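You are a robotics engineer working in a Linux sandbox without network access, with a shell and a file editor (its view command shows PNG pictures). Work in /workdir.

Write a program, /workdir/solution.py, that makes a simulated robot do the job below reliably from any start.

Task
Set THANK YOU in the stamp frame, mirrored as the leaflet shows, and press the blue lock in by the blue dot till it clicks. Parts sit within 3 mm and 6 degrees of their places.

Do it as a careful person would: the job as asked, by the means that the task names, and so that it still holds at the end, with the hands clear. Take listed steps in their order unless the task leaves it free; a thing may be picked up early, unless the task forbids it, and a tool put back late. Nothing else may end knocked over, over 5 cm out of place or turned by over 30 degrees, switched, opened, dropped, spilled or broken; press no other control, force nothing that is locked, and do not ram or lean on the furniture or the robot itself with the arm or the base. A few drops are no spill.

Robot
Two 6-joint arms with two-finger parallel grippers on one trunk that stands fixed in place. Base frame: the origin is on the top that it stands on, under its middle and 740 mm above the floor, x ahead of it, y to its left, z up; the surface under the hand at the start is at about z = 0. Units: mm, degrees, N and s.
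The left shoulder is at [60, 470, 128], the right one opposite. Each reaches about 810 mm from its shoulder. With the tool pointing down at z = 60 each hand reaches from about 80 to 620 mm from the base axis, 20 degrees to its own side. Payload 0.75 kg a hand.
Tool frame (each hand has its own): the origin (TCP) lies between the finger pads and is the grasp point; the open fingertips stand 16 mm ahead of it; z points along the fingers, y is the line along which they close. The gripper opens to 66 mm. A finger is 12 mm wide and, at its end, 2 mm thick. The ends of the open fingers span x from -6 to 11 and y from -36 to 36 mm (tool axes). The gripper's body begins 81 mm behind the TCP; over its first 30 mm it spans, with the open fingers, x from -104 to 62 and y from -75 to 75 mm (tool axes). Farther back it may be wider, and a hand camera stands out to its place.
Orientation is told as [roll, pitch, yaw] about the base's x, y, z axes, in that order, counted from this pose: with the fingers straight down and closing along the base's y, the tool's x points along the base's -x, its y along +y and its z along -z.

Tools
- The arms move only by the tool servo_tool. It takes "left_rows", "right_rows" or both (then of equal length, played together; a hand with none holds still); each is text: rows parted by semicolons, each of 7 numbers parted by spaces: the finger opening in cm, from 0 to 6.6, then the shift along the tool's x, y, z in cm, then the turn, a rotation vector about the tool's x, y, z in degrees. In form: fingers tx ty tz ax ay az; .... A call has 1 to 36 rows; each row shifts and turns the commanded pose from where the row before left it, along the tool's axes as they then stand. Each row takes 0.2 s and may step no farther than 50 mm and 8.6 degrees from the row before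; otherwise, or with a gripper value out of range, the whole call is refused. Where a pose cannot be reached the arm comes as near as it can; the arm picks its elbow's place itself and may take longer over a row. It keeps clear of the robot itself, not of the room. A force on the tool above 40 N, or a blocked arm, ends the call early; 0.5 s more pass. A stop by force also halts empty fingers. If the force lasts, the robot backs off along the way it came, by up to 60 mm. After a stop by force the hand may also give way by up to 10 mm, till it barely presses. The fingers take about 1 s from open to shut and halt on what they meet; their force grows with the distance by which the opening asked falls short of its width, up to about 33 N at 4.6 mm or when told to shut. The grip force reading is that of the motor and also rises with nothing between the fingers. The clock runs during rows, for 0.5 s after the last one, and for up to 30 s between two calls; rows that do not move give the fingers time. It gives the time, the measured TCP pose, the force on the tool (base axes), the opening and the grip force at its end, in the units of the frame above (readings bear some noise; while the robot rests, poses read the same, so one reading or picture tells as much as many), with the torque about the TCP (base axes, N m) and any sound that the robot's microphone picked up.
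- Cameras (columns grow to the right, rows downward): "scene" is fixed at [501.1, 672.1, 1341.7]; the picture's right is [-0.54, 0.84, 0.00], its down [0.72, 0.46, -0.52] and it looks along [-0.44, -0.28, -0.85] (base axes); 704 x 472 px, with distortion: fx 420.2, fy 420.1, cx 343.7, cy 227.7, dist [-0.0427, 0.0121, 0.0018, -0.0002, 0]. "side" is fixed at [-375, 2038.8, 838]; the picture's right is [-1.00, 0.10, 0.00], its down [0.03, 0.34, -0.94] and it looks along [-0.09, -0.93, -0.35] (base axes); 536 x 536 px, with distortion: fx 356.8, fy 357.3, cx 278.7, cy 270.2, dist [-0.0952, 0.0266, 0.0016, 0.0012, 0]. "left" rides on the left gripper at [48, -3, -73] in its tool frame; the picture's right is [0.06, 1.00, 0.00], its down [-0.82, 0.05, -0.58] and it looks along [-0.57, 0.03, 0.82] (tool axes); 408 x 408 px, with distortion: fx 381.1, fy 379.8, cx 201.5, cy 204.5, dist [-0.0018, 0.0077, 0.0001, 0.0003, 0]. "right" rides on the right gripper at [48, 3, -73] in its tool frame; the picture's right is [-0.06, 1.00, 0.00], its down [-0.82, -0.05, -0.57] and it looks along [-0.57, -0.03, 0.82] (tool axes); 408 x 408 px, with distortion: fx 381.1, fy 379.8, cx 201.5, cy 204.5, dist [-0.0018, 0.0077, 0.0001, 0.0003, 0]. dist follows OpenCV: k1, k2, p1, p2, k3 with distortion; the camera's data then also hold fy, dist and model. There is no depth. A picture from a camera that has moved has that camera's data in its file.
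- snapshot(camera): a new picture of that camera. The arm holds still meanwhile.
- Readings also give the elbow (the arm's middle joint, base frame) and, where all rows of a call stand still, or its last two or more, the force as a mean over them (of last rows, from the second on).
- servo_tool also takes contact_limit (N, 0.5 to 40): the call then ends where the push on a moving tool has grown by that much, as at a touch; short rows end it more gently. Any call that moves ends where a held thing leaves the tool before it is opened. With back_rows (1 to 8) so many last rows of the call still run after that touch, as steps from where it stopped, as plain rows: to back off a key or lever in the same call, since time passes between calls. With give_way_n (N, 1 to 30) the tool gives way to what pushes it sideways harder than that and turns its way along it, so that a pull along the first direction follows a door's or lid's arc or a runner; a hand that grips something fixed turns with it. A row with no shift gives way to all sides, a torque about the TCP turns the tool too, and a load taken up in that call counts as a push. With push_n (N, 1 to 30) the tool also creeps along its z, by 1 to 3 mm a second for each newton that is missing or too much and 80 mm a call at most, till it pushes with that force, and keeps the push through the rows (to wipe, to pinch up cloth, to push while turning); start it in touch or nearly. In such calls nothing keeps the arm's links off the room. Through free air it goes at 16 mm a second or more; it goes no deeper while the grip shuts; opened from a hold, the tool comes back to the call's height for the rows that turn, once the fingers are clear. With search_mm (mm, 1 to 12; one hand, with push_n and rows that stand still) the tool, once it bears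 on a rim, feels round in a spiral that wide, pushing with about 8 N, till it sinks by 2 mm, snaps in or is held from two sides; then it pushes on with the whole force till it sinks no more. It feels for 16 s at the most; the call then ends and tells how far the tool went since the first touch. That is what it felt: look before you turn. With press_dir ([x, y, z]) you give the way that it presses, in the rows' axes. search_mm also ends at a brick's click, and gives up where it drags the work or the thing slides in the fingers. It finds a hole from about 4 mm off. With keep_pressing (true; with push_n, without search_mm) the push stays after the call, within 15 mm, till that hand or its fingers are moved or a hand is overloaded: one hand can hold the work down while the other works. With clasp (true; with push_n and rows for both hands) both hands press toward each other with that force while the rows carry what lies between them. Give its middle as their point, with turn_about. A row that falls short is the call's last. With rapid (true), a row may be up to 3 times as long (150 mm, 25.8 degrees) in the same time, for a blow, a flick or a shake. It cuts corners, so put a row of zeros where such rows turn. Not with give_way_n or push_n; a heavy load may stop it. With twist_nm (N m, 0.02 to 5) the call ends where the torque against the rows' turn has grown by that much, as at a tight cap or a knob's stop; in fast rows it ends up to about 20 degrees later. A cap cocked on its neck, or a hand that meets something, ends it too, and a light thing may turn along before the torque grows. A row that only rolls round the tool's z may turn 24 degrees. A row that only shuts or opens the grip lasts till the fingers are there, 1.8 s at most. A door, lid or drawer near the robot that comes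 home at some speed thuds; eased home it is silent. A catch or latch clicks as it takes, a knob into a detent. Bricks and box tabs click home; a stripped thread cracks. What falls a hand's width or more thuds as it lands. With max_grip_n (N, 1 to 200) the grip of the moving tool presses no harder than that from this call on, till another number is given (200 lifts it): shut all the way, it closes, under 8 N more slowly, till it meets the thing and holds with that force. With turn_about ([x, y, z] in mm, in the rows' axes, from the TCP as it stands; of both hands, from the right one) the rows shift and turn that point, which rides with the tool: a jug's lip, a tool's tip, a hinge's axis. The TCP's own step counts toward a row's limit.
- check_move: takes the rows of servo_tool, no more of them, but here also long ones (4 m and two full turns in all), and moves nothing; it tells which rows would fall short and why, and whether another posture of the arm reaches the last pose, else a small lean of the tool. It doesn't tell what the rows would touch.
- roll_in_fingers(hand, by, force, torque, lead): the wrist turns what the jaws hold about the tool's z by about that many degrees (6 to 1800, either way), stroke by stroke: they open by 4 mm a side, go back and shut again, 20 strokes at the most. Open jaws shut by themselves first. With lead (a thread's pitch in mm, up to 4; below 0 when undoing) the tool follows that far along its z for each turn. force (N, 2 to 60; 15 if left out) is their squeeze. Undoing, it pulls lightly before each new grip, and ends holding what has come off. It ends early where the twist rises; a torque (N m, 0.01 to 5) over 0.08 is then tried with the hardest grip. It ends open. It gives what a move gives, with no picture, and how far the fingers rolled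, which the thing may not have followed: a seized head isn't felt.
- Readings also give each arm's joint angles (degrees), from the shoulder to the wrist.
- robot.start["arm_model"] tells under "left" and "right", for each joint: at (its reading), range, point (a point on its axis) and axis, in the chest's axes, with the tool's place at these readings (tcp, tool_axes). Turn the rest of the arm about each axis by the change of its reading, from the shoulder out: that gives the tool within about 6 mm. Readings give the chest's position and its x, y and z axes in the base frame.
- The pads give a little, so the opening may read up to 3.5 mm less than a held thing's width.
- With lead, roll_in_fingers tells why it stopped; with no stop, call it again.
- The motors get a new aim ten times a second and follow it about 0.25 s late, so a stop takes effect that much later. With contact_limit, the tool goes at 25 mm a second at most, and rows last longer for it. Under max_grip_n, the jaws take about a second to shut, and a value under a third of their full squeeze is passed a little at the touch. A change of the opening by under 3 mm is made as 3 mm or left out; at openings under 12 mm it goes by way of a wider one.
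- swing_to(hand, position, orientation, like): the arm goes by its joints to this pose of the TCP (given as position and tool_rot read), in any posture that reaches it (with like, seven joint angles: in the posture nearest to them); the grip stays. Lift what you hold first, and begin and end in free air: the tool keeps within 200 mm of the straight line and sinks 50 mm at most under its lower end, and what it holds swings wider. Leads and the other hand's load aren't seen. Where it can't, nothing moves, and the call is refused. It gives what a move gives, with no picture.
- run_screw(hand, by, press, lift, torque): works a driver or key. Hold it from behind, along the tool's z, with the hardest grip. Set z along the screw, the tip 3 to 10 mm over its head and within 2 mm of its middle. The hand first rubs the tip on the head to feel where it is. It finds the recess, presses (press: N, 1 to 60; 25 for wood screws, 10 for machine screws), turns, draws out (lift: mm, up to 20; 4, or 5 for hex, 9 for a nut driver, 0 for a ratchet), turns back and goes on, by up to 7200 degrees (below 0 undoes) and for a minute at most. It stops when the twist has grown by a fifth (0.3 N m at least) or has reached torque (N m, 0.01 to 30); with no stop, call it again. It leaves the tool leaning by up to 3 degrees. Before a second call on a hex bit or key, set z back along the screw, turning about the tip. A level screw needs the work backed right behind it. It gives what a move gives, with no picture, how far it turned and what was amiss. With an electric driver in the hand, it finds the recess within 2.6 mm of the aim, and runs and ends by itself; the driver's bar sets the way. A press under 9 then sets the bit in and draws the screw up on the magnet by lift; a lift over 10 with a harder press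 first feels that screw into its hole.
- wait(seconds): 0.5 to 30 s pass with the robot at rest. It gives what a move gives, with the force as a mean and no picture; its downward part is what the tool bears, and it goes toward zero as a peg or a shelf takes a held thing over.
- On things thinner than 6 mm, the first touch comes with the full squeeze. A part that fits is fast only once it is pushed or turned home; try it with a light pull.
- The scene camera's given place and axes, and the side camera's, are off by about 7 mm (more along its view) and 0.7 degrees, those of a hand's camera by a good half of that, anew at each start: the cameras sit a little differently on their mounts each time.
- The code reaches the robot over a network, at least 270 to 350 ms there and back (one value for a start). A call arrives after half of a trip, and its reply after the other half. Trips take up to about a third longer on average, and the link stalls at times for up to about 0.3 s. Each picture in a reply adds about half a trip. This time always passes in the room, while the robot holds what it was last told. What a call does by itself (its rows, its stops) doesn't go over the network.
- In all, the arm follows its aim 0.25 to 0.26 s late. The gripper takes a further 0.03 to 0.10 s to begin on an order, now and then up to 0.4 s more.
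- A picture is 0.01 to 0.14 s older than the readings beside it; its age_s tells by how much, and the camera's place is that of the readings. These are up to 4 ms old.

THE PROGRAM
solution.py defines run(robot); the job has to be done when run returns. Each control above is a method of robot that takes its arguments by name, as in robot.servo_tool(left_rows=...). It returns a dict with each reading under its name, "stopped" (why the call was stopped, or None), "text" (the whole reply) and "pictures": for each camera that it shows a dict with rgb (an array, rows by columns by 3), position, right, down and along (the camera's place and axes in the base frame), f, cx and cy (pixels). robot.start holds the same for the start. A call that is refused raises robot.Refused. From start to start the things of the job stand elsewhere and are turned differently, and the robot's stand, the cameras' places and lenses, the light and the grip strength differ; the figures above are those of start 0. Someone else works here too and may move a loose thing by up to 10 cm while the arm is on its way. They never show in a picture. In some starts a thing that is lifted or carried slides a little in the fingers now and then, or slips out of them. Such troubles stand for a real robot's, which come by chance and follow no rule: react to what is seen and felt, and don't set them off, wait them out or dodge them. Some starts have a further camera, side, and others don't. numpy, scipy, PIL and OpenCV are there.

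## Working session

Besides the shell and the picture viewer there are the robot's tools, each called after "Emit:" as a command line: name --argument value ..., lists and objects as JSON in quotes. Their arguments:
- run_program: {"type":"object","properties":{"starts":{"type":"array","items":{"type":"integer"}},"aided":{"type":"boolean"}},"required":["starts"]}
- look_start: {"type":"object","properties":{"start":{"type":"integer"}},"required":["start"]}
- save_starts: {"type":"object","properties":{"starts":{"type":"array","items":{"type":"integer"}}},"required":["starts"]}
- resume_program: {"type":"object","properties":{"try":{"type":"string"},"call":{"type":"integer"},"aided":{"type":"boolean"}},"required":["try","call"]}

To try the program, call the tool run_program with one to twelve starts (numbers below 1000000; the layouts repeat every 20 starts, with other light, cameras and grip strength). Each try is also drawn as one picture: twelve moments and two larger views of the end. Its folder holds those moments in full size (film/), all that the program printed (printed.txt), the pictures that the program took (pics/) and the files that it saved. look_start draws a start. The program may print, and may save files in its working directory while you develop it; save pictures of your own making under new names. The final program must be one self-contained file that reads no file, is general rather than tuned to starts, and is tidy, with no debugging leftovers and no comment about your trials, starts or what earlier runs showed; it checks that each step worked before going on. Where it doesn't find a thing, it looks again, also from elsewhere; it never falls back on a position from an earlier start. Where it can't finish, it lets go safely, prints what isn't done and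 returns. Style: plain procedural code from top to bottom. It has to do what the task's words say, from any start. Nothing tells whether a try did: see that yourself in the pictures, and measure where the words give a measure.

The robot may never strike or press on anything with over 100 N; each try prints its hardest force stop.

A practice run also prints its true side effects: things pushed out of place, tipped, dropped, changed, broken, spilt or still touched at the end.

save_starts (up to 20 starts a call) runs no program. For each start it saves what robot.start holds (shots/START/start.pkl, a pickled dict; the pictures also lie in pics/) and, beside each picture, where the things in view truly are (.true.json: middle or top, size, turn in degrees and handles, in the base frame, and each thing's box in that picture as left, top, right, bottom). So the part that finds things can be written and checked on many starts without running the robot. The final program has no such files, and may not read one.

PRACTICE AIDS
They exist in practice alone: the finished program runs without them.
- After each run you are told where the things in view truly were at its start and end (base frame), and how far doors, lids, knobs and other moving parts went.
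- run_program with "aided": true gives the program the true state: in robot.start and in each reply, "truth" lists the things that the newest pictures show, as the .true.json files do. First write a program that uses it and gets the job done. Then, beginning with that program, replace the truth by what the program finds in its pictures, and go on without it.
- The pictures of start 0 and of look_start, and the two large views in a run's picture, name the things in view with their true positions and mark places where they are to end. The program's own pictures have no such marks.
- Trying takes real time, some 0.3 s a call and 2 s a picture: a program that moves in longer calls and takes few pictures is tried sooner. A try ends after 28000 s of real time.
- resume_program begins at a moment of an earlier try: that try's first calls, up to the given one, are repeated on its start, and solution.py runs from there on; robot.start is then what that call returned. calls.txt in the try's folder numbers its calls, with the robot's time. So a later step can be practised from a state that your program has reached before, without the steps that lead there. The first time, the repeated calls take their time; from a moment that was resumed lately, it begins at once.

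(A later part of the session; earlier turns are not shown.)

```bash
cd /workdir && cat p3.py p4.py
```

```text
# ---------------------------------------------------------------- pictures

def make_view(arm, shot, opening):
    """A picture with its joint angles, its colour channels and blurred copies for edge finding."""
    camera = make_pose(np.array([shot['right'], shot['down'], shot['along']]).T, shot['position'])
    rgb = shot['rgb'].astype(np.float32)
    red, green, blue = np.moveaxis(rgb, -1, 0)
    opponent = np.dstack([rgb.mean(2), 1.2 * (red - blue), 3 * (green - (red + blue) / 2)])
    logs = np.log(cv2.GaussianBlur(rgb, (0, 0), 1.0) + 6)
    tints = np.dstack([logs.mean(2), logs[..., 0] - logs[..., 2],
                       logs[..., 1] - (logs[..., 0] + logs[..., 2]) / 2])
    view = SimpleNamespace(arm=arm, opening=opening, shape=rgb.shape[:2], tints=tints,
                           glare=ramp(cv2.GaussianBlur(red, (0, 0), 1.0), 212, 232),
                           joints=inverse(arm.hand, camera @ invert(nominal_mount(arm.hand))),
                           focal=np.array([shot['f'], shot.get('fy', shot['f'])]),
                           centre=np.array([shot['cx'], shot['cy']]),
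                           sharp=cv2.GaussianBlur(opponent, (0, 0), 0.9),
                           soft=cv2.GaussianBlur(opponent, (0, 0), 1.8))
    aim_view(view)
    return view


def aim_view(view):
    """Places the view's camera by the arm's calibration and masks the fingers."""
    view.tool = true_pose(view.arm, view.joints)
    view.camera = view.tool @ camera_mount(view.arm)
    fingers = [carry(view.tool, finger_corners(view.opening, side)) for side in (-1, 1)]
    view.free = ~cover(view, fingers, 4)


def read_colours(view):
    """Maps of the materials, from the tints as they differ from the board's grey."""
    light, warmth, green = np.moveaxis(view.tints - view.arm.grey, -1, 0)
    plain = view.free & (warmth < 0.15) & (warmth > -0.5)
    view.light = light - np.median(light[plain if plain.sum() > 2000 else view.free])
    warmest = np.clip(cv2.dilate(warmth * view.free, np.ones((15, 15), np.uint8)), 0.22, 0.65)
    view.warm = ramp(warmth / np.minimum(warmest, 0.45), 0.3, 0.65) * ramp(green - 0.28 * warmest, 0.03, 0)
    view.yellow = (warmth > 0.25) & (green > 0.3 * warmth) & (view.light > -0.8)
    view.wood = view.warm * ramp(green, 0.01, 0.05)
    view.pink = view.warm * ramp(view.light, -0.55, -0.3) * ramp(warmth, 0.65, 0.52)
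    view.blue = ramp(warmth, -0.5, -0.8)
    view.white = ramp(np.abs(warmth), 0.3, 0.18)
    view.grey = ramp(warmth, -0.24, -0.12) * ramp(warmth, 0.35, 0.2)


def project(view, points):
    local = (points - view.camera[:3, 3]) @ view.camera[:3, :3]
    return local[..., :2] / np.maximum(local[..., 2:], 1) * view.focal + view.centre


def backproject(view, pixels, height):
    rays = np.concatenate([(pixels - view.centre) / view.focal, np.ones_like(pixels[..., :1])], -1)
    rays = rays @ view.camera[:3, :3].T
    return view.camera[:3, 3] + rays * (height - view.camera[2, 3]) / np.minimum(rays[..., 2:], -0.05)


def disc(radius):
    return cv2.getStructuringElement(cv2.MORPH_ELLIPSE, (2 * round(radius) + 1,) * 2)


def cover(view, solids, margin):
    """The pixels that convex solids, given by their corners, cover."""
    mask = np.zeros(view.shape, np.uint8)
    for corners in solids:
        ahead = (corners - view.camera[:3, 3]) @ view.camera[:3, 2] > 5
        if ahead.sum() > 2:
            pixels = np.round(project(view, corners[ahead]).clip(-5000, 5000)).astype(np.int32)
            cv2.fillConvexPoly(mask, cv2.convexHull(pixels), 1)
    return cv2.dilate(mask, disc(margin)) > 0


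def depth_map(view, boxes):
    """How far the view reaches in each pixel before it meets a box or a finger."""
    depth = np.where(view.free, 5000, 0).astype(np.float32)
    for pose, size in boxes:
        rows, columns = np.nonzero(cover(view, [carry(pose, CORNERS * size)], 0))
        eye = invert(pose) @ view.camera
        rays = np.column_stack([(np.column_stack([columns, rows]) - view.centre) / view.focal, np.ones(len(rows))])
        rays = rays @ eye[:3, :3].T + 1e-9
        entry = ((-np.sign(rays) * size / 2 - eye[:3, 3]) / rays).max(1)
        depth[rows, columns] = np.minimum(depth[rows, columns], entry)
    return cv2.erode(depth, np.ones((3, 3), np.uint8))


def in_sight(view, depth, points):
    reach = sample(depth, project(view, points), cv2.BORDER_CONSTANT, cv2.INTER_NEAREST)
    distance = (points - view.camera[:3, 3]) @ view.camera[:3, 2]
    return (distance > 10) & (distance < reach + 5)


def sample(image, pixels, border=cv2.BORDER_REPLICATE, method=cv2.INTER_LINEAR):
    rows = pixels.reshape(len(pixels), -1, 2).astype(np.float32)
    values = cv2.remap(image.astype(np.float32, copy=False), rows, None, method, borderMode=border)
    return values.reshape(pixels.shape[:-1] + image.shape[2:])


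def inside(mask, pixels):
    return sample(mask, pixels, cv2.BORDER_CONSTANT) > 0.5


# ---------------------------------------------------------------- edge models

def edge_line(start, end, spacing, faces, outward, contrast=0):
    """Samples along an edge. Each holds its point, its stretch of the edge, the normals of the two faces that
    meet there, the way out of the material, 1 where the material is the darker side, and its relief."""
    start, end = np.asarray(start, float), np.asarray(end, float)
    count = max(1, round(length(end - start) / spacing))
    step = (end - start) / count
    return [[start + (k + 0.5) * step, step, *faces, outward, [contrast, 0, 0]] for k in range(count)]


def box_edges(size, spacing, bevel=0.0):
    edges = []
    for axis, first, second in itertools.product(range(3), (-1, 1), (-1, 1)):
        along, one, other = np.roll(np.eye(3), -axis, 0) * [[1], [first], [second]]
        middle, half = (one + other) * (size / 2 - bevel), along * (size / 2 - 1)
        edges += edge_line(middle - half, middle + half, spacing, (one, other), one + other)
    return edges


def loop_edges(points, height, spacing):
    """The edges of a flat marking whose outline runs anticlockwise."""
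    points = np.column_stack([points, np.full(len(points), height)])
    return [edge for start, end in zip(points, np.roll(points, -1, 0))
            for edge in edge_line(start, end, spacing, (Z, Z), np.cross(end - start, Z))]


def frame_edges():
    angles = np.linspace(0, 2 * np.pi, 10, endpoint=False)
    dot = np.column_stack([DOT_X + 3.7 * np.cos(angles), 3.7 * np.sin(angles)])
    mouth = np.array([[1, 1], [-1, 1], [-1, -1], [1, -1]]) * [102.1, 15.6]
    top = FRAME_SIZE[2] / 2
    return np.array(box_edges(FRAME_SIZE, 7) + loop_edges(dot, top, 5) + loop_edges(mouth, top, 9))


@functools.cache
def ink_picture(letter):
    """A letter's face at 8 pixels a mm, with y growing along the rows."""
    picture = np.zeros((257, 257), np.uint8)
    for stroke in STROKES[letter]:
        points = np.array(stroke) * [LETTER_WIDTHS[letter] / 2 - 4.1, 9.55] * 8 + 128
        cv2.polylines(picture, [np.round(points).astype(np.int32)], False, 1, 25)
    return picture


@functools.cache
def part_edges(name, spacing):
    edges = box_edges(SIZES[name], spacing, BEVEL)
    if name in STROKES:
        for contour in cv2.findContours(ink_picture(name), cv2.RETR_LIST, cv2.CHAIN_APPROX_NONE)[0]:
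            outline = np.column_stack([(contour[::-1, 0] - 128) / 8, np.full(len(contour), INK_HEIGHT)])
            along = unit(np.roll(outline, -4, 0) - np.roll(outline, 4, 0)) * spacing / 2
            edges += [[point, step, Z, Z, np.cross(step, Z), [1, INK_RELIEF, 0]]
                      for point, step in list(zip(outline, along))[::4 * spacing]]
    return np.array(edges)


def finger_corners(opening, side):
    """The corners of a finger's cross-sections in the tool's axes, from the tip back."""
    corners = [[x, y + opening / 2, z] for z, xs, ys in FINGER_SECTIONS for y in ys for x in xs]
    return np.array(corners) * [1, side, 1]


def finger_edges(opening):
    edges = []
    for side in (-1, 1):
        corners = finger_corners(opening, side)
        for start, end, part, outward in [(0, 1, 1, -side * Y), (0, 4, 0.6, -side * Y), (3, 7, 0.4, X)]:
            end = corners[start] + part * (corners[end] - corners[start])
            edges += edge_line(corners[start], end, 1.2, (-Z, -Z), outward, 1)
    return np.array(edges)


# ---------------------------------------------------------------- edge fitting

def match_edges(view, edges, poses, stretch, reach, depth, material):
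    """Looks across each edge sample of each pose for the picture's edge, about reach pixels away.
    Gives its offset, how sure it is, the sample's weight and how the offset follows the pose."""
    point, along, one, other, outward, contrast = np.moveaxis(edges, 1, 0)
    axes = np.swapaxes(poses[:, :3, :3], 1, 2)
    local = point * np.column_stack([stretch, np.ones((len(poses), 2))])[:, None]
    ray = (axes @ (view.camera[:3, 3] - poses[:, :3, 3])[..., None])[:, None, :, 0] - local
    local = local - Z * (contrast[:, 1] * ((ray * outward).sum(-1) > 0))[..., None]
    distance = length(ray)
    facing = np.stack([(ray * one).sum(-1), (ray * other).sum(-1)]) / distance
    outline = facing.min(0) < 0
    plane = np.cross(ray, along)
    plane = plane * np.sign((plane * outward).sum(-1))[..., None] @ axes
    arm = local @ axes
    points = arm + poses[:, None, :3, 3]
    pixels = project(view, points)
    across = plane @ view.camera[:3, :2]
    scale = view.focal.mean() / np.maximum((points - view.camera[:3, 3]) @ view.camera[:3, 2], 1)
    gradient = unit(plane) * (scale * length(plane) / (length(across) + 1e-9))[..., None]
    slope = np.concatenate([gradient, np.cross(arm, gradient),
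                            ((gradient * axes[:, None, 0]).sum(-1) * point[:, 0])[..., None]], -1)
    weight = scale * length(plane) / distance * in_sight(view, depth, points)
    weight *= np.where(outline, facing.max(0) > 0, 0.6 * ramp(facing.min(0), 0.1, 0.3))

    pitch = max(0.8, reach / 3)
    offsets = np.arange(-8, 9) * pitch if reach > 1.3 else np.arange(-5, 6) * pitch
    line = pixels[:, :, None] + unit(across)[:, :, None] * offsets[:, None]
    colours = sample(view.soft if pitch > 1.5 else view.sharp, line)
    change = colours[:, :, 2:] - colours[:, :, :-2]
    strength = length(change) / (colours[..., 0].mean(-1, keepdims=True) + 25) / np.sqrt(pitch)
    before, peak, after = strength[..., :-2], strength[..., 1:-1], strength[..., 2:]
    sure = peak ** 2 / (peak ** 2 + 0.08 ** 2) * (peak >= before) * (peak > after)
    sure *= (contrast[:, :1] == 0) | (change[:, :, 1:-1, 0] > 0)
    if material is not None:
        within = sample(material, line)
        sure *= np.where(outline[..., None], within[..., :-4] * ramp(within[..., 4:], 1.15, 0.75), 1)
    offset = offsets[2:-2] + pitch * np.clip((after - before) / (4 * peak - 2 * before - 2 * after + 1e-9), -0.5, 0.5)
    best = (sure * np.exp(-0.5 * (offset / reach) ** 2)).argmax(-1)[..., None]
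    return np.take_along_axis(offset, best, -1)[..., 0], np.take_along_axis(sure, best, -1)[..., 0], weight, slope


def fit_edges(view, edges, starts, spread, reaches, depth, material=None, stretch=None):
    """Pulls each starting pose onto the picture's edges, within a spread of shift, turn and stretch.
    The score tells how much of the edges in view was found, and seen how many pixels that is."""
    poses = starts
    stretch = first_stretch = np.ones(len(starts)) if stretch is None else stretch
    prior = 1 / np.maximum(spread, 1e-5) ** 2 * np.ones((len(starts), 7))
    for reach in reaches:
        offset, sure, weight, slope = match_edges(view, edges, poses, stretch, reach, depth, material)
        moved = np.column_stack([difference(poses, starts), stretch - first_stretch])
        step = np.zeros_like(moved)
        for width in (2 * reach, 0.7 * reach):
            miss = offset - (slope @ step[..., None])[..., 0]
            trust = 0.2 * weight * sure / (1 + (miss / width) ** 2) ** 2 / reach ** 2
            weighted = np.swapaxes(slope * trust[..., None], 1, 2)
            information = weighted @ slope
            step = np.linalg.solve(information + prior[:, None] * np.eye(7),
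                                   weighted @ offset[..., None] - (prior * moved)[..., None])[..., 0]
        poses, stretch = nudge(poses, step), stretch + step[:, 6]
    miss = offset - (slope @ step[..., None])[..., 0]
    seen = weight.sum(1)
    score = (weight * sure * np.exp(-0.5 * (miss / reaches[-1]) ** 2)).sum(1) / (seen + 10)
    return SimpleNamespace(poses=poses, stretch=stretch, score=score, seen=seen, information=information)


# ---------------------------------------------------------------- viewpoints

def viewpoint(world, arms, target, distance, direction=Z, roll=None, leeway=20 * DEG):
    """The arm and tool pose that best see a point from a distance and from about a direction."""
    angles = grid([0, 12, 24, 36, 48, 60], np.arange(0, 360, 30))[11:] * DEG
    tilts = turn(Z, angles[:, 1]) @ turn(Y, angles[:, 0]) @ turn(Z, -angles[:, 1])
    off = np.arccos(np.clip(tilts[:, :3, 2] @ unit(np.asarray(direction, float)), -1, 1))
    tilts, off = tilts[off < 2.5 * leeway], off[off < 2.5 * leeway]
    spins = turn(Z, np.arange(0, 360, 20) * DEG)
    cameras = (shift(target) @ tilts[:, None] @ spins @ shift(Z * distance) @ turn(X, np.pi)).reshape(-1, 4, 4)
    points = np.vstack([finger_points(WIDE_OPEN), body_points()])
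    options = []
    for arm in arms:
        tools = cameras @ invert(camera_mount(arm))
        joints = joints_for(arm, tools)
        cost = strain(joints) + np.repeat((off / leeway) ** 2, len(spins))
        cost += 0.3 * np.abs(joints - arm.joints).max(1) if roll is None else 3 * np.abs(joints[:, 5] - roll)
        cost += 1.0 * (np.abs(arm.joints - PARKED).max() < 8 * DEG)
        order = np.argsort(cost)[:min(150, np.isfinite(cost).sum())]
        order = order[clearance(tools[order], points, obstacles(world) + [slab(PARTS_TOP)]) > 14]
        options += [(cost[k], arm, tools[k]) for k in order[:1]]
    return min(options, key=lambda option: option[0])[1:] if options else None


def look_at(world, arms, target, distance, **wishes):
    """Takes a picture of a point, from farther off if need be. None if no camera can get there."""
    for farther in (1, 1.2, 1.45):
        found = viewpoint(world, arms, target, distance * farther, **wishes)
        if found:
            found[0].opening = WIDE_OPEN
            travel(world, *found)
            return look(world, found[0])
    return None


# ---------------------------------------------------------------- calibration

def landmark_poses(values):
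    """The frame and the board, from their x, y and heading."""
    heights = BOARD_TOP + FRAME_SIZE[2] / 2, BOARD_TOP / 2
    return [shift([x, y, z]) @ turn(Z, heading) for (x, y, heading), z in zip(values[32:].reshape(2, 3), heights)]


def predict_sightings(world, values, sightings):
    """Where landmarks would have been measured, were the calibration's values the true ones."""
    places, predicted = landmark_poses(values), np.zeros((len(sightings), 4, 4))
    for index, arm in enumerate(world.arms):
        mine = [k for k, sighting in enumerate(sightings) if sighting.hand == arm.hand]
        if mine:
            trial = SimpleNamespace(hand=arm.hand, calibration=values[16 * index:16 * index + 16])
            tools = true_pose(trial, np.array([sightings[k].joints for k in mine]))
            landmarks = np.array([[*places, tool][sightings[k].landmark] for k, tool in zip(mine, tools)])
            cameras = np.array([sightings[k].camera for k in mine])
            predicted[mine] = cameras @ invert(tools @ camera_mount(trial)) @ landmarks
    return predicted


def solve_calibration(world):
    """Fits both arms' joint errors and camera mounts, and the places of frame and board, to all sightings."""
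    arm_spread = np.r_[np.array([1.3, 1.3, 1.3, 3, 3, 3, 1, 0.8, 0.7, 0.5]) * DEG, 3, 3, 4.5, [0.3 * DEG] * 3]
    measured = np.array([sighting.pose for sighting in world.sightings])
    roots = np.array([sighting.root for sighting in world.sightings])

    def misses(values):
        errors = (roots @ difference(predict_sightings(world, values, world.sightings), measured)[..., None])[..., 0]
        errors /= (1 + (errors ** 2).sum(1, keepdims=True) / 16) ** 0.25
        frame, board = landmark_poses(values)
        seat = difference(invert(board) @ frame, shift(-75 * Y) @ turn(Z, world.frame_turn))[[0, 1, 5]] / [5, 5, 2 * DEG]
        return np.r_[errors.ravel(), values[:32] / np.tile(arm_spread, 2), seat]

    scale = np.r_[arm_spread, arm_spread, [10, 10, 2 * DEG] * 2]
    solution = least_squares(misses, world.values, x_scale=scale, max_nfev=15, ftol=1e-4)
    world.values = solution.x
    world.covariance = np.linalg.inv(solution.jac.T @ solution.jac + np.diag(0.01 / scale ** 2))
    world.frame, world.board = landmark_poses(world.values)
    for index, arm in enumerate(world.arms):
        arm.calibration = world.values[16 * index:16 * index + 16]


def add_sighting(world, view, landmark, fit, best):
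    """Keeps a measured pose of the frame (0), the board (1) or the fingers (2), with its certainty."""
    information = fit.information[best][:6, :6]
    play_in_arm = np.diag(np.r_[[0.5] * 3, [0.1 * DEG] * 3] ** 2) * (0.2 if landmark == 2 else 1)
    values, vectors = np.linalg.eigh(np.linalg.solve(np.eye(6) + information @ play_in_arm, information))
    world.sightings.append(SimpleNamespace(hand=view.arm.hand, joints=view.joints, camera=view.camera, landmark=landmark,
                                           pose=fit.poses[best], root=np.sqrt(np.maximum(values, 0))[:, None] * vectors.T))


def sight_fingers(world, view):
    starts = view.tool @ shift(grid([-5, 0, 5], [-5, 0, 5], [-8, -3, 3, 8]))
    spread = np.r_[6, 6, 6, [0.4 * DEG] * 3, 0]
    fit = fit_edges(view, finger_edges(view.opening), starts, spread, [10, 7, 5, 3, 2, 1, 1], np.full(view.shape, 5000.0))
    if fit.score.max() > 0.75:
        add_sighting(world, view, 2, fit, fit.score.argmax())


def sight_landmark(world, view, landmark):
    """Finds the frame or the board about where the calibration so far expects it, and improves that."""
    sighting = SimpleNamespace(hand=view.arm.hand, joints=view.joints, camera=view.camera, landmark=landmark)
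    draws = world.random.multivariate_normal(world.values, 2 * world.covariance, 80, method='cholesky')
    starts = np.vstack([predict_sightings(world, values, [sighting]) for values in [world.values, *draws]])
    spread = np.r_[difference(starts, starts[0]).std(0) + np.r_[[2] * 3, [0.5 * DEG] * 3], 0]
    edges, material = (frame_edges(), view.warm) if landmark == 0 else (np.array(box_edges(BOARD_SIZE, 12)), view.grey)
    fit = fit_edges(view, edges, starts, spread, [10, 7, 5, 3, 2, 1.3, 1, 1], depth_map(view, []), material)
    best = (fit.score * np.sqrt(fit.seen)).argmax()
    if fit.score[best] < (0.4, 0.3)[landmark] or fit.seen[best] < 150:
        return False
    add_sighting(world, view, landmark, fit, best)
    solve_calibration(world)
    aim_view(view)
    return True


def learn_grey(world, view):
    board = cover(view, [carry(world.board, CORNERS * BOARD_SIZE * [0.95, 0.9, 1])], 0) & view.free & (view.warm < 0.5)
    if board.sum() > 20000:
        view.arm.greys.append(np.median(view.tints[board], 0))
        view.arm.grey = np.median(view.arm.greys, 0)
        read_colours(view)


def detect_frame(view):
    """The fit of a long brown box with a blue dot at one end, and the best pose's index, or None."""
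    brown = (view.warm > 0.5) & (view.light < -0.15) & (view.wood < 0.5) & view.free
    spots = grid(*[np.arange(6, side, 12) for side in view.shape[::-1]])
    spots = backproject(view, spots[inside(brown, spots)], FRAME_TOP) - Z * FRAME_SIZE[2] / 2
    if not len(spots):
        return None
    poses = (shift(spots)[:, None] @ turn(Z, np.arange(0, 180, 6) * DEG)).reshape(-1, 4, 4)[:30000]
    within = sample(brown, project(view, carry(poses, grid(np.linspace(-105, 105, 11), [-16, 16], [13])))).mean(1)
    around = sample(brown, project(view, carry(poses, np.vstack([grid(np.linspace(-100, 100, 5), [-45, 45], [0]),
                                                                 grid([-132, 132], [-15, 15], [0])])))).mean(1)
    starts = poses[np.argsort(around - within)[:60]]
    starts = np.vstack([starts, starts @ turn(Z, np.pi)])
    spread = np.r_[20, 20, 15, 4 * DEG, 4 * DEG, 10 * DEG, 0]
    fit = fit_edges(view, frame_edges(), starts, spread, [10, 7, 5, 3, 2, 1.3, 1, 1], depth_map(view, []), view.warm)
    dots = sample(view.blue, project(view, carry(fit.poses, np.array([[DOT_X, 0, FRAME_SIZE[2] / 2]]))))[:, 0]
    merit = fit.score * (dots > 0.2) * (fit.seen > 350)
    return (fit, merit.argmax()) if merit.max() > 0.4 else None


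def find_frame(world):
    """Searches the table from high up for the frame, and starts the calibration from it."""
    for x, y in grid([300, 400, 200], [0, 120, -120, 240, -240]):
        view = look_at(world, world.arms[:1] if y >= 0 else world.arms[1:], [x, y, 0], 340)
        if view is None:
            continue
        view.arm.grey = np.median(view.tints[view.free], 0)
        read_colours(view)
        found = detect_frame(view)
        if found:
            frame = found[0].poses[found[1]]
            heading = np.arctan2(frame[1, 0], frame[0, 0])
            world.frame_turn = 0 if frame[0, 1] > 0 else np.pi
            board = frame @ turn(Z, world.frame_turn) @ shift(75 * Y)
            world.values = np.r_[np.zeros(32), frame[:2, 3], heading, board[:2, 3], heading + world.frame_turn]
            world.sightings = []
            add_sighting(world, view, 0, *found)
            solve_calibration(world)
            return True
    return False


def calibrate(world):
    """Each camera looks at the frame with the wrist turned many ways. False if it was mostly not seen."""
    for arm in world.arms:
        seen, side = 0, SIDE[arm.hand]
        for roll, along, lean in [(0, 0, (0, 0)), (-70, 40, (-1, 0)), (-140, 0, (0, 1)), (-30, 60, (1, 1)),
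                                  (40, -20, (-1, 1)), (90, 60, (0, -1)), (150, 10, (-1, 1))]:
            target = world.frame[:3, 3] + Y * along * side
            direction = [0.55 * lean[0], 0.55 * lean[1] * side, 1]
            view = look_at(world, [arm], target, 220 if seen > 1 else 290, direction=direction, roll=roll * side * DEG)
            if view is None:
                continue
            learn_grey(world, view)
            sight_fingers(world, view)
            if sight_landmark(world, view, 0):
                seen += 1
                if seen > 1:
                    sight_landmark(world, view, 1)
        if seen < 4:
            return False
    return True
```

```bash
cd /workdir && cat p5.py
```

```text
# ---------------------------------------------------------------- finding the parts

def family(name):
    return 'unread' if name in STROKES else name


def pixels_per_mm(view, point):
    return view.focal.mean() / max((point - view.camera[:3, 3]) @ view.camera[:3, 2], 20)


def table_scale(view):
    return pixels_per_mm(view, backproject(view, view.centre, 20))


def material_maps(world, view):
    """For each family of parts, how much each pixel looks like it. Glare beside a letter block may be part of it."""
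    frame = cover(view, [carry(world.frame, CORNERS * FRAME_SIZE)], 3)
    letters = np.where(frame, np.maximum(view.wood, view.pink), view.warm)
    letters = cv2.morphologyEx((letters * view.free).astype(np.float32), cv2.MORPH_CLOSE, disc(1))
    beside = cv2.dilate(cv2.erode(letters, disc(1)), disc(6 * table_scale(view)))
    letters = np.maximum(letters, 0.8 * view.glare * beside * view.free)
    return dict(unread=letters, lock=view.blue, spacer=None)


def ground_height(world, point):
    for pose, size, top in [(world.frame, CHANNEL_SIZE, CHANNEL_FLOOR), (world.frame, FRAME_SIZE, FRAME_TOP),
                            (world.board, BOARD_SIZE, BOARD_TOP)]:
        if (np.abs(carry(invert(pose), point[None])[0, :2]) < size[:2] / 2).all():
            return top
    return 0.0


def half_height(poses, sizes):
    return (np.abs(poses[..., 2, :3]) * sizes).sum(-1) / 2


def squared_up(pose):
    """The pose turned the least that makes one of its faces level."""
    axis = np.abs(pose[2, :3]).argmax()
    up = pose[:3, axis] * np.sign(pose[2, axis])
    return nudge(pose, np.r_[0, 0, 0, unit(np.cross(up, Z)) * np.arccos(min(up[2], 1))])


def lean(pose):
    return np.arccos(min(np.abs(pose[2, :3]).max(), 1))


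def along_ray(view, poses, heights):
    """The poses moved along their lines of sight to given heights."""
    eye, offsets = view.camera[:3, 3], poses[..., :3, 3] - view.camera[:3, 3]
    return make_pose(poses[..., :3, :3], eye + offsets * ((heights - eye[2]) / offsets[..., 2])[..., None])


def uncovered(view, depth, points):
    """Whether the points within a part are in the picture, with nothing before the part."""
    return in_sight(view, depth, points + 8 * unit(view.camera[:3, 3] - points))


def whiteness(view, poses, size):
    """How much the uppermost face of each box is white, and brighter than what lies beyond its four sides."""
    order = (np.abs(poses[:, 2, :3]).argmax(1)[:, None] + [1, 2, 0]) % 3
    axes = np.take_along_axis(np.swapaxes(poses[:, :3, :3], 1, 2), order[..., None], 1)
    axes = axes * np.where(axes[:, 2:, 2:] < 0, -1, 1)
    rim = np.array([[[a, b, 1] if k else [b, a, 1] for b in (-0.6, 0, 0.6)] for k in (0, 1) for a in (-1, 1)]).reshape(-1, 3)
    inner, outer = [project(view, (rim * size[order][:, None] / 2 + np.trunc(rim) * [out, out, 0]) @ axes + poses[:, None, :3, 3])
                    for out in (-2, 2.5)]
    light = sample(view.light, inner)
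    sides = np.sort(ramp((light - sample(view.light, outer)).reshape(-1, 4, 3).mean(2), 0, 0.15), 1)
    return sides[:, 1] * (0.6 + 0.4 * sides[:, 0]) * (sample(view.white, inner) * ramp(light, -0.15, 0.1)).mean(1)


def fit_part(view, name, starts, widths, resting, depth, material, reaches, spacing=4):
    """Fits a part from several starts, and gives the results from the best down."""
    scale = pixels_per_mm(view, starts[0, :3, 3])
    tip = np.where(resting, 0.7, 25) * DEG
    spread = np.column_stack(np.broadcast_arrays(8, 8, np.where(resting, 1.5, 3), tip, tip, 25 * DEG, 0.2 * (name == 'unread')))
    reaches = [max(reach * scale, 1) for reach in reaches]
    fit = fit_edges(view, part_edges(name, spacing), starts, spread, reaches, depth, material, widths / SIZES[name][0])
    sizes = SIZES[name] * np.column_stack([fit.stretch, np.ones((len(starts), 2))])
    points = carry(fit.poses, INNARDS * sizes[:, None])
    shown = uncovered(view, depth, points)
    if name == 'spacer':
        filled = whiteness(view, fit.poses, SIZES[name])
    else:
        filled = (sample(material, project(view, points)) * shown).sum(1) / (shown.sum(1) + 0.1)
    merits = fit.score * filled * (fit.seen / scale) ** 0.4 * np.where(resting, 1, 0.88) * (np.abs(sizes[:, 0] - 22) < 11)
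    return [SimpleNamespace(name=name, pose=fit.poses[k], size=sizes[k], resting=resting[k], merit=merits[k],
                            score=fit.score[k] * filled[k], shown=shown[k].mean(), match=0, doubts=0, confirmed=False)
            for k in np.argsort(-merits)]


def refit(view, guesses, depth, material, reaches=(2, 1.2, 0.7, 0.5, 0.4)):
    starts, widths, resting = map(np.array, zip(*[(guess.pose, guess.size[0], guess.resting) for guess in guesses]))
    return fit_part(view, guesses[0].name, starts, widths, resting, depth, material, reaches)


@functools.cache
def postures():
    """Ways for a box to lie, on a face or tipped about a level edge, and whether each is on a face."""
    faces = [turn(Z, 0), turn(X, np.pi / 2), turn(Y, np.pi / 2)]
    tipped = [face @ turn(axis, angle * DEG) for face, axis in zip(faces + faces[:1], (X, Y, Z, Y))
              for angle in (-60, -30, 30, 60)]
    tipped = tipped[:4] + tipped[-4:] + [faces[1] @ turn(Z, angle * DEG) for angle in (-60, -30, 30, 60)]
    poses = turn(Z, np.arange(0, 180, 15) * DEG) @ np.array(faces + tipped)[:, None]
    return poses.reshape(-1, 4, 4), np.arange(poses.shape[0] * 12) < 36


def find_box(world, view, name, pixel, depth, material):
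    """The boxes that fit best around a pixel, in whatever way they lie."""
    poses, resting = postures()
    spot = backproject(view, pixel, 20)
    grounds = {ground_height(world, spot + offset) for offset in grid([-14, 0, 14], [-14, 0, 14], [0])}
    starts = []
    for ground, width in itertools.product(sorted(grounds), (18, 24) if name == 'unread' else SIZES[name][:1]):
        heights = ground + half_height(poses, np.r_[width, SIZES[name][1:]])
        chosen = resting | (ground == min(grounds) and width != 18)
        starts.append((along_ray(view, shift(spot) @ poses, heights)[chosen], np.full(chosen.sum(), width), resting[chosen]))
    rough = fit_part(view, name, *map(np.concatenate, zip(*starts)), depth, material, (5, 4, 2.5, 1.5, 1), spacing=9)
    best = [guess for guess in rough if guess.resting][:14] + [guess for guess in rough if not guess.resting][:12]
    fits = refit(view, [settled(world, view, guess) for guess in best], depth, material)
    return sorted(fits, key=lambda fit: -fit.merit * (1 if fit.resting or len(grounds) > 1 else 0.85))


def settled(world, view, guess):
    """The guess put down on the ground, and on a face if it nearly is."""
    resting = guess.resting or lean(guess.pose) < 6 * DEG
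    pose = squared_up(guess.pose) if resting else guess.pose
    corners = carry(pose, CORNERS * guess.size)
    if resting:
        height = ground_height(world, pose[:3, 3]) + half_height(pose, guess.size)
    else:
        height = pose[2, 3] + max(ground_height(world, corner) - corner[2] for corner in corners[np.argsort(corners[:, 2])[:2]])
    return SimpleNamespace(**{**vars(guess), 'pose': along_ray(view, pose, height), 'resting': resting})


@functools.cache
def letter_patterns():
    """Points on a face, in parts of its size, and each letter's ink there."""
    points = grid(*[np.linspace(-0.44, 0.44, 20)] * 2)
    inks = np.array([sample(cv2.GaussianBlur(ink_picture(letter) * 1.0, (0, 0), 7), (points * SIZES[letter][:2] * 8 + 128)[None])[0]
                     for letter in STROKES])
    return points, unit(inks - inks.mean(1, keepdims=True))


def read_letter(view, box, depth):
    """The likeliest letters on the box's faces, each with the pose that it would give the part."""
    points, inks = letter_patterns()
    faces = [turn(Z, 0), turn(X, np.pi)] + [turn(axis, side * np.pi / 2) for axis in (X, Y) for side in (-1, 1)]
    readings = []
    for face, quarter in itertools.product(faces, range(4)):
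        facing = face @ turn(Z, quarter * np.pi / 2)
        size = np.abs(box.size @ facing[:3, :3])
        surface = box.pose @ facing @ shift(Z * size[2] / 2)
        spots = carry(surface, np.column_stack([points * size[:2], np.full(len(points), 0.8)]))
        if unit(view.camera[:3, 3] - surface[:3, 3]) @ surface[:3, 2] < 0.25 or in_sight(view, depth, spots[None]).mean() < 0.85:
            continue
        dark = -sample(view.light, project(view, spots)[None])[0]
        if dark.std() > 0.12:
            readings += [(match, letter, surface) for match, letter in zip(inks @ unit(dark - dark.mean()), STROKES)]
    readings = sorted(readings, key=lambda reading: -reading[0])[:4]
    return [SimpleNamespace(name=letter, size=SIZES[letter], pose=surface @ shift(-Z * SIZES[letter][2] / 2),
                            resting=box.resting, match=match) for match, letter, surface in readings if match > 0.35]


def letter_match(view, part, depth):
    return max([guess.match for guess in read_letter(view, part, depth)
                if guess.name == part.name and guess.pose[:3, 1] @ part.pose[:3, 1] > 0.9], default=0)


def identify(world, view, boxes, depth, material):
    """The letter that one of the boxes shows, fitted by its strokes, or None."""
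    guesses = sorted([guess for box in boxes for guess in read_letter(view, box, depth)], key=lambda guess: -guess.match)
    best = None
    for name in list(dict.fromkeys(guess.name for guess in guesses))[:3]:
        fit = refit(view, [settled(world, view, guess) for guess in guesses if guess.name == name][:3], depth, material)[0]
        fit.match = letter_match(view, fit, depth)
        if fit.match > 0.7 and (best is None or fit.match * fit.score > best.match * best.score):
            best = fit
    return best


def find_part(world, view, name, pixel, depth, material):
    boxes = find_box(world, view, name, pixel, depth, material)
    return name == 'unread' and identify(world, view, boxes[:6], depth, material) or boxes[0]


def follow(world, view, thing, depth, material):
    """What the picture shows where a thing was: the thing again, another, or None."""
    near = [SimpleNamespace(**{**vars(thing), 'pose': shift(offset) @ thing.pose, 'resting': resting})
            for offset in np.vstack([0 * X, 3 * X, -3 * X, 3 * Y, -3 * Y]) for resting in {thing.resting, True}]
    same = refit(view, [settled(world, view, guess) for guess in near], depth, material, (3, 2, 1.2, 0.7, 0.5, 0.4))[0]
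    same.match = letter_match(view, same, depth) if thing.name in STROKES else 0
    if same.match > 0.8 and same.score > 0.5:
        return same
    found = find_part(world, view, family(thing.name), project(view, thing.pose[:3, 3]), depth, material)
    best = same if same.merit > 0.85 * found.merit and found.name not in STROKES else found
    return best if convincing(best) else same if convincing(same) else None


def match_set_part(view, thing, depth, material):
    """A part in the line fitted where it was, if the picture shows it there."""
    near = [SimpleNamespace(**{**vars(thing), 'pose': squared_up(thing.pose) @ shift(X * along), 'resting': True})
            for along in (0, -3, 3)]
    same = refit(view, near, depth, material)[0]
    same.confirmed = letter_match(view, same, depth) > 0.72 if thing.name in STROKES else same.score > 0.4
    return same if same.confirmed else None


def follow_set_part(view, thing, depth, material):
    """A part in the line shows few edges. Once confirmed it stays listed, and before that it gets three looks."""
    thing.doubts += 1
    return match_set_part(view, thing, depth, material) or (thing if thing.confirmed or thing.doubts < 3 else None)


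def convincing(part):
    return part.score > (0.2 if part.match > 0.78 else 0.38) and part.shown > 0.5


def sight_leaflet(world, view, depth):
    """Fits the line on which the leaflet stands."""
    edges = np.array(edge_line(-200 * X, 200 * X, 8, (-Y, -Y), -Z))
    offsets = np.arange(-24, 25, 6)
    starts = shift(offsets[:, None] * world.board[:3, 1]) @ world.leaflet
    paper = view.white * ramp(view.light, -0.2, 0.1)
    fit = fit_edges(view, edges, starts, np.r_[8, 0, 0, 0, 0, 1 * DEG, 0], [6, 4, 2, 1.3, 1.3], depth, paper)
    best = (fit.score - 0.004 * np.abs(offsets)).argmax()
    if fit.score[best] > 0.45 and fit.seen[best] > 120:
        world.leaflet = fit.poses[best]


def follow_frame(world, view, depth):
    """Follows the frame, which has some play between its stops, and the parts set in it. False if it isn't seen."""
    spread = np.r_[2.5, 2.5, 1, 0.15 * DEG, 0.15 * DEG, 1 * DEG, 0]
    brown = view.warm * ramp(view.light, 0, -0.3)
    for places, headings, least in [([-3, 0, 3], [0], 0.27), (range(-24, 25, 6), [-4, 0, 4], 0.42)]:
        starts = nudge(world.frame, grid(places, places, [0], [0], [0], np.array(headings) * DEG))
        fit = fit_edges(view, frame_edges(), starts, spread, [7, 5, 3, 2, 1.5, 1.5], depth, brown)
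        best = (fit.score - 0.004 * length((fit.poses - world.frame)[:, :3, 3])).argmax()
        if np.median(fit.seen) < 200:
            return False
        if fit.score[best] > least and fit.seen[best] > 180:
            break
    else:
        return False
    pose = fit.poses[best]
    pose = shift(pose[:3, 3]) @ turn(Z, np.arctan2(pose[1, 0], pose[0, 0]))
    for thing in world.things:
        if in_line(world, thing):
            thing.pose = pose @ invert(world.frame) @ thing.pose
    world.frame = pose
    seated = pose @ turn(Z, world.frame_turn) @ shift([0, 75, BOARD_TOP / 2 - pose[2, 3]])
    if length((seated - world.board)[:3, 3]) > 10:
        world.board = seated
    return True


def measure_grip(world, view):
    """Fits the held part between the fingers, in the tool's axes: where it was, unless it has plainly slid."""
    arm, part = view.arm, view.arm.held
    material = material_maps(world, view)[family(part.name)]
    depth = depth_map(view, [(world.frame, FRAME_SIZE)] + part_boxes(world))
    local = SimpleNamespace(**{**vars(view), 'camera': camera_mount(arm)})
    edges, stretch = part_edges(part.name, 2), part.size[0] / SIZES[part.name][0]
    first, to_beat = arm.grip, 0.2
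    for places, tilts, slack in [([0], [0], 1), ([-3, 0, 3], [-6, 0, 6], 2.5), (range(-9, 13, 3), range(-48, 49, 8), 2.5)]:
        starts = nudge(first, grid(places, [0], places, [0], np.array(tilts) * DEG, [0]))
        spread = np.r_[slack, 0.5, slack, 0.5 * DEG, 2.5 * slack * DEG, 0.5 * DEG, 0]
        fit = fit_edges(local, edges, starts, spread, [9, 6, 4, 3, 2, 2], depth, material, np.full(len(starts), stretch))
        scores = fit.score * np.minimum(fit.seen / (0.7 * np.median(fit.seen) + 1), 1)
        if scores.max() > to_beat:
            arm.grip, to_beat = fit.poses[scores.argmax()], scores.max() + 0.08
        if to_beat > 0.62 and slack > 1:
            break
    return to_beat - 0.08


def seed_maps(world, view, materials):
    """Where each family of parts may be: its colour, off the leaflet, and for the spacer off the towel's stripes."""
    scale = table_scale(view)
    small, large = [np.ones((2 * round(size * scale) + 1,) * 2, np.uint8) for size in (2, 20)]
    sheet = carry(world.leaflet, grid(np.linspace(-0.5, 0.5, 9), [0], np.linspace(0, 1, 9)) * LEAFLET_SIZE)
    allowed = view.free & ~cover(view, [sheet], 2)
    towel = cv2.morphologyEx(cv2.morphologyEx(view.yellow.astype(np.uint8), cv2.MORPH_OPEN, small), cv2.MORPH_CLOSE, large)
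    light = np.where(allowed, view.light, -3).astype(np.float32)
    pale = view.white * ramp(light - cv2.morphologyEx(light, cv2.MORPH_OPEN, large), 0.08, 0.22) * (light > 0.03) * (towel == 0)
    return dict(unread=materials['unread'] * allowed, lock=materials['lock'] * allowed, spacer=pale)


def keep(world, part):
    """Lists a part in place of those that it overlaps. A letter is known in one place only, and set parts stay."""
    overlapped = [thing for thing in world.things if min(box_distance(thing.pose[:3, 3], part.pose, part.size),
                                                         box_distance(part.pose[:3, 3], thing.pose, thing.size)) < 2]
    if any(thing.confirmed for thing in overlapped):
        return
    world.things = [thing for thing in world.things if not any(thing is other for other in overlapped)]
    for thing in world.things:
        if thing.name == part.name and thing.name in STROKES:
            (part if thing.confirmed else thing).name = 'unread'
    world.things.append(part)


def observe(world, view):
    """Brings the frame's place and the list of loose things up to date with a picture."""
    load = [] if view.arm.held is None else [(view.tool @ view.arm.grip, view.arm.held.size)]
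    view.shows_frame = follow_frame(world, view, depth_map(view, part_boxes(world) + load))
    materials = material_maps(world, view)
    backdrop = depth_map(view, [(world.frame, FRAME_SIZE), (world.board, BOARD_SIZE)] + load)

    def depth_without(skip):
        return np.minimum(backdrop, depth_map(view, part_boxes(world, skip)))

    for thing in sorted(world.things, key=lambda thing: length(thing.pose[:3, 3] - view.camera[:3, 3])):
        points = carry(thing.pose, INNARDS * thing.size)[None]
        if uncovered(view, backdrop, points).mean() > 0.7 and any(thing is other for other in world.things):
            depth = depth_without(thing)
            if uncovered(view, depth, points).mean() > min(thing.shown, 0.85):
                world.things = [other for other in world.things if other is not thing]
                material = materials[family(thing.name)]
                if in_line(world, thing):
                    part = follow_set_part(view, thing, depth, material)
                else:
                    part = follow(world, view, thing, depth, material)
                if part is not None:
                    keep(world, part)
    sight_leaflet(world, view, depth_without(None))
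    scale = table_scale(view)
    for name, seeds in seed_maps(world, view, materials).items():
        for _ in range(8):
            seeds = seeds * ~cover(view, [carry(pose, CORNERS * size) for pose, size in part_boxes(world) + load], 2 * scale)
            fill = cv2.GaussianBlur(seeds.astype(np.float32), (0, 0), 6 * scale, borderType=cv2.BORDER_CONSTANT)
            _, most, _, pixel = cv2.minMaxLoc(fill)
            if most < (0.35 if name == 'spacer' else 0.55):
                break
            part = find_part(world, view, name, np.array(pixel, float), depth_without(None), materials[name])
            if convincing(part):
                keep(world, part)
            seeds = cv2.circle(seeds.astype(np.float32), pixel, round(13 * scale), 0, -1)
```

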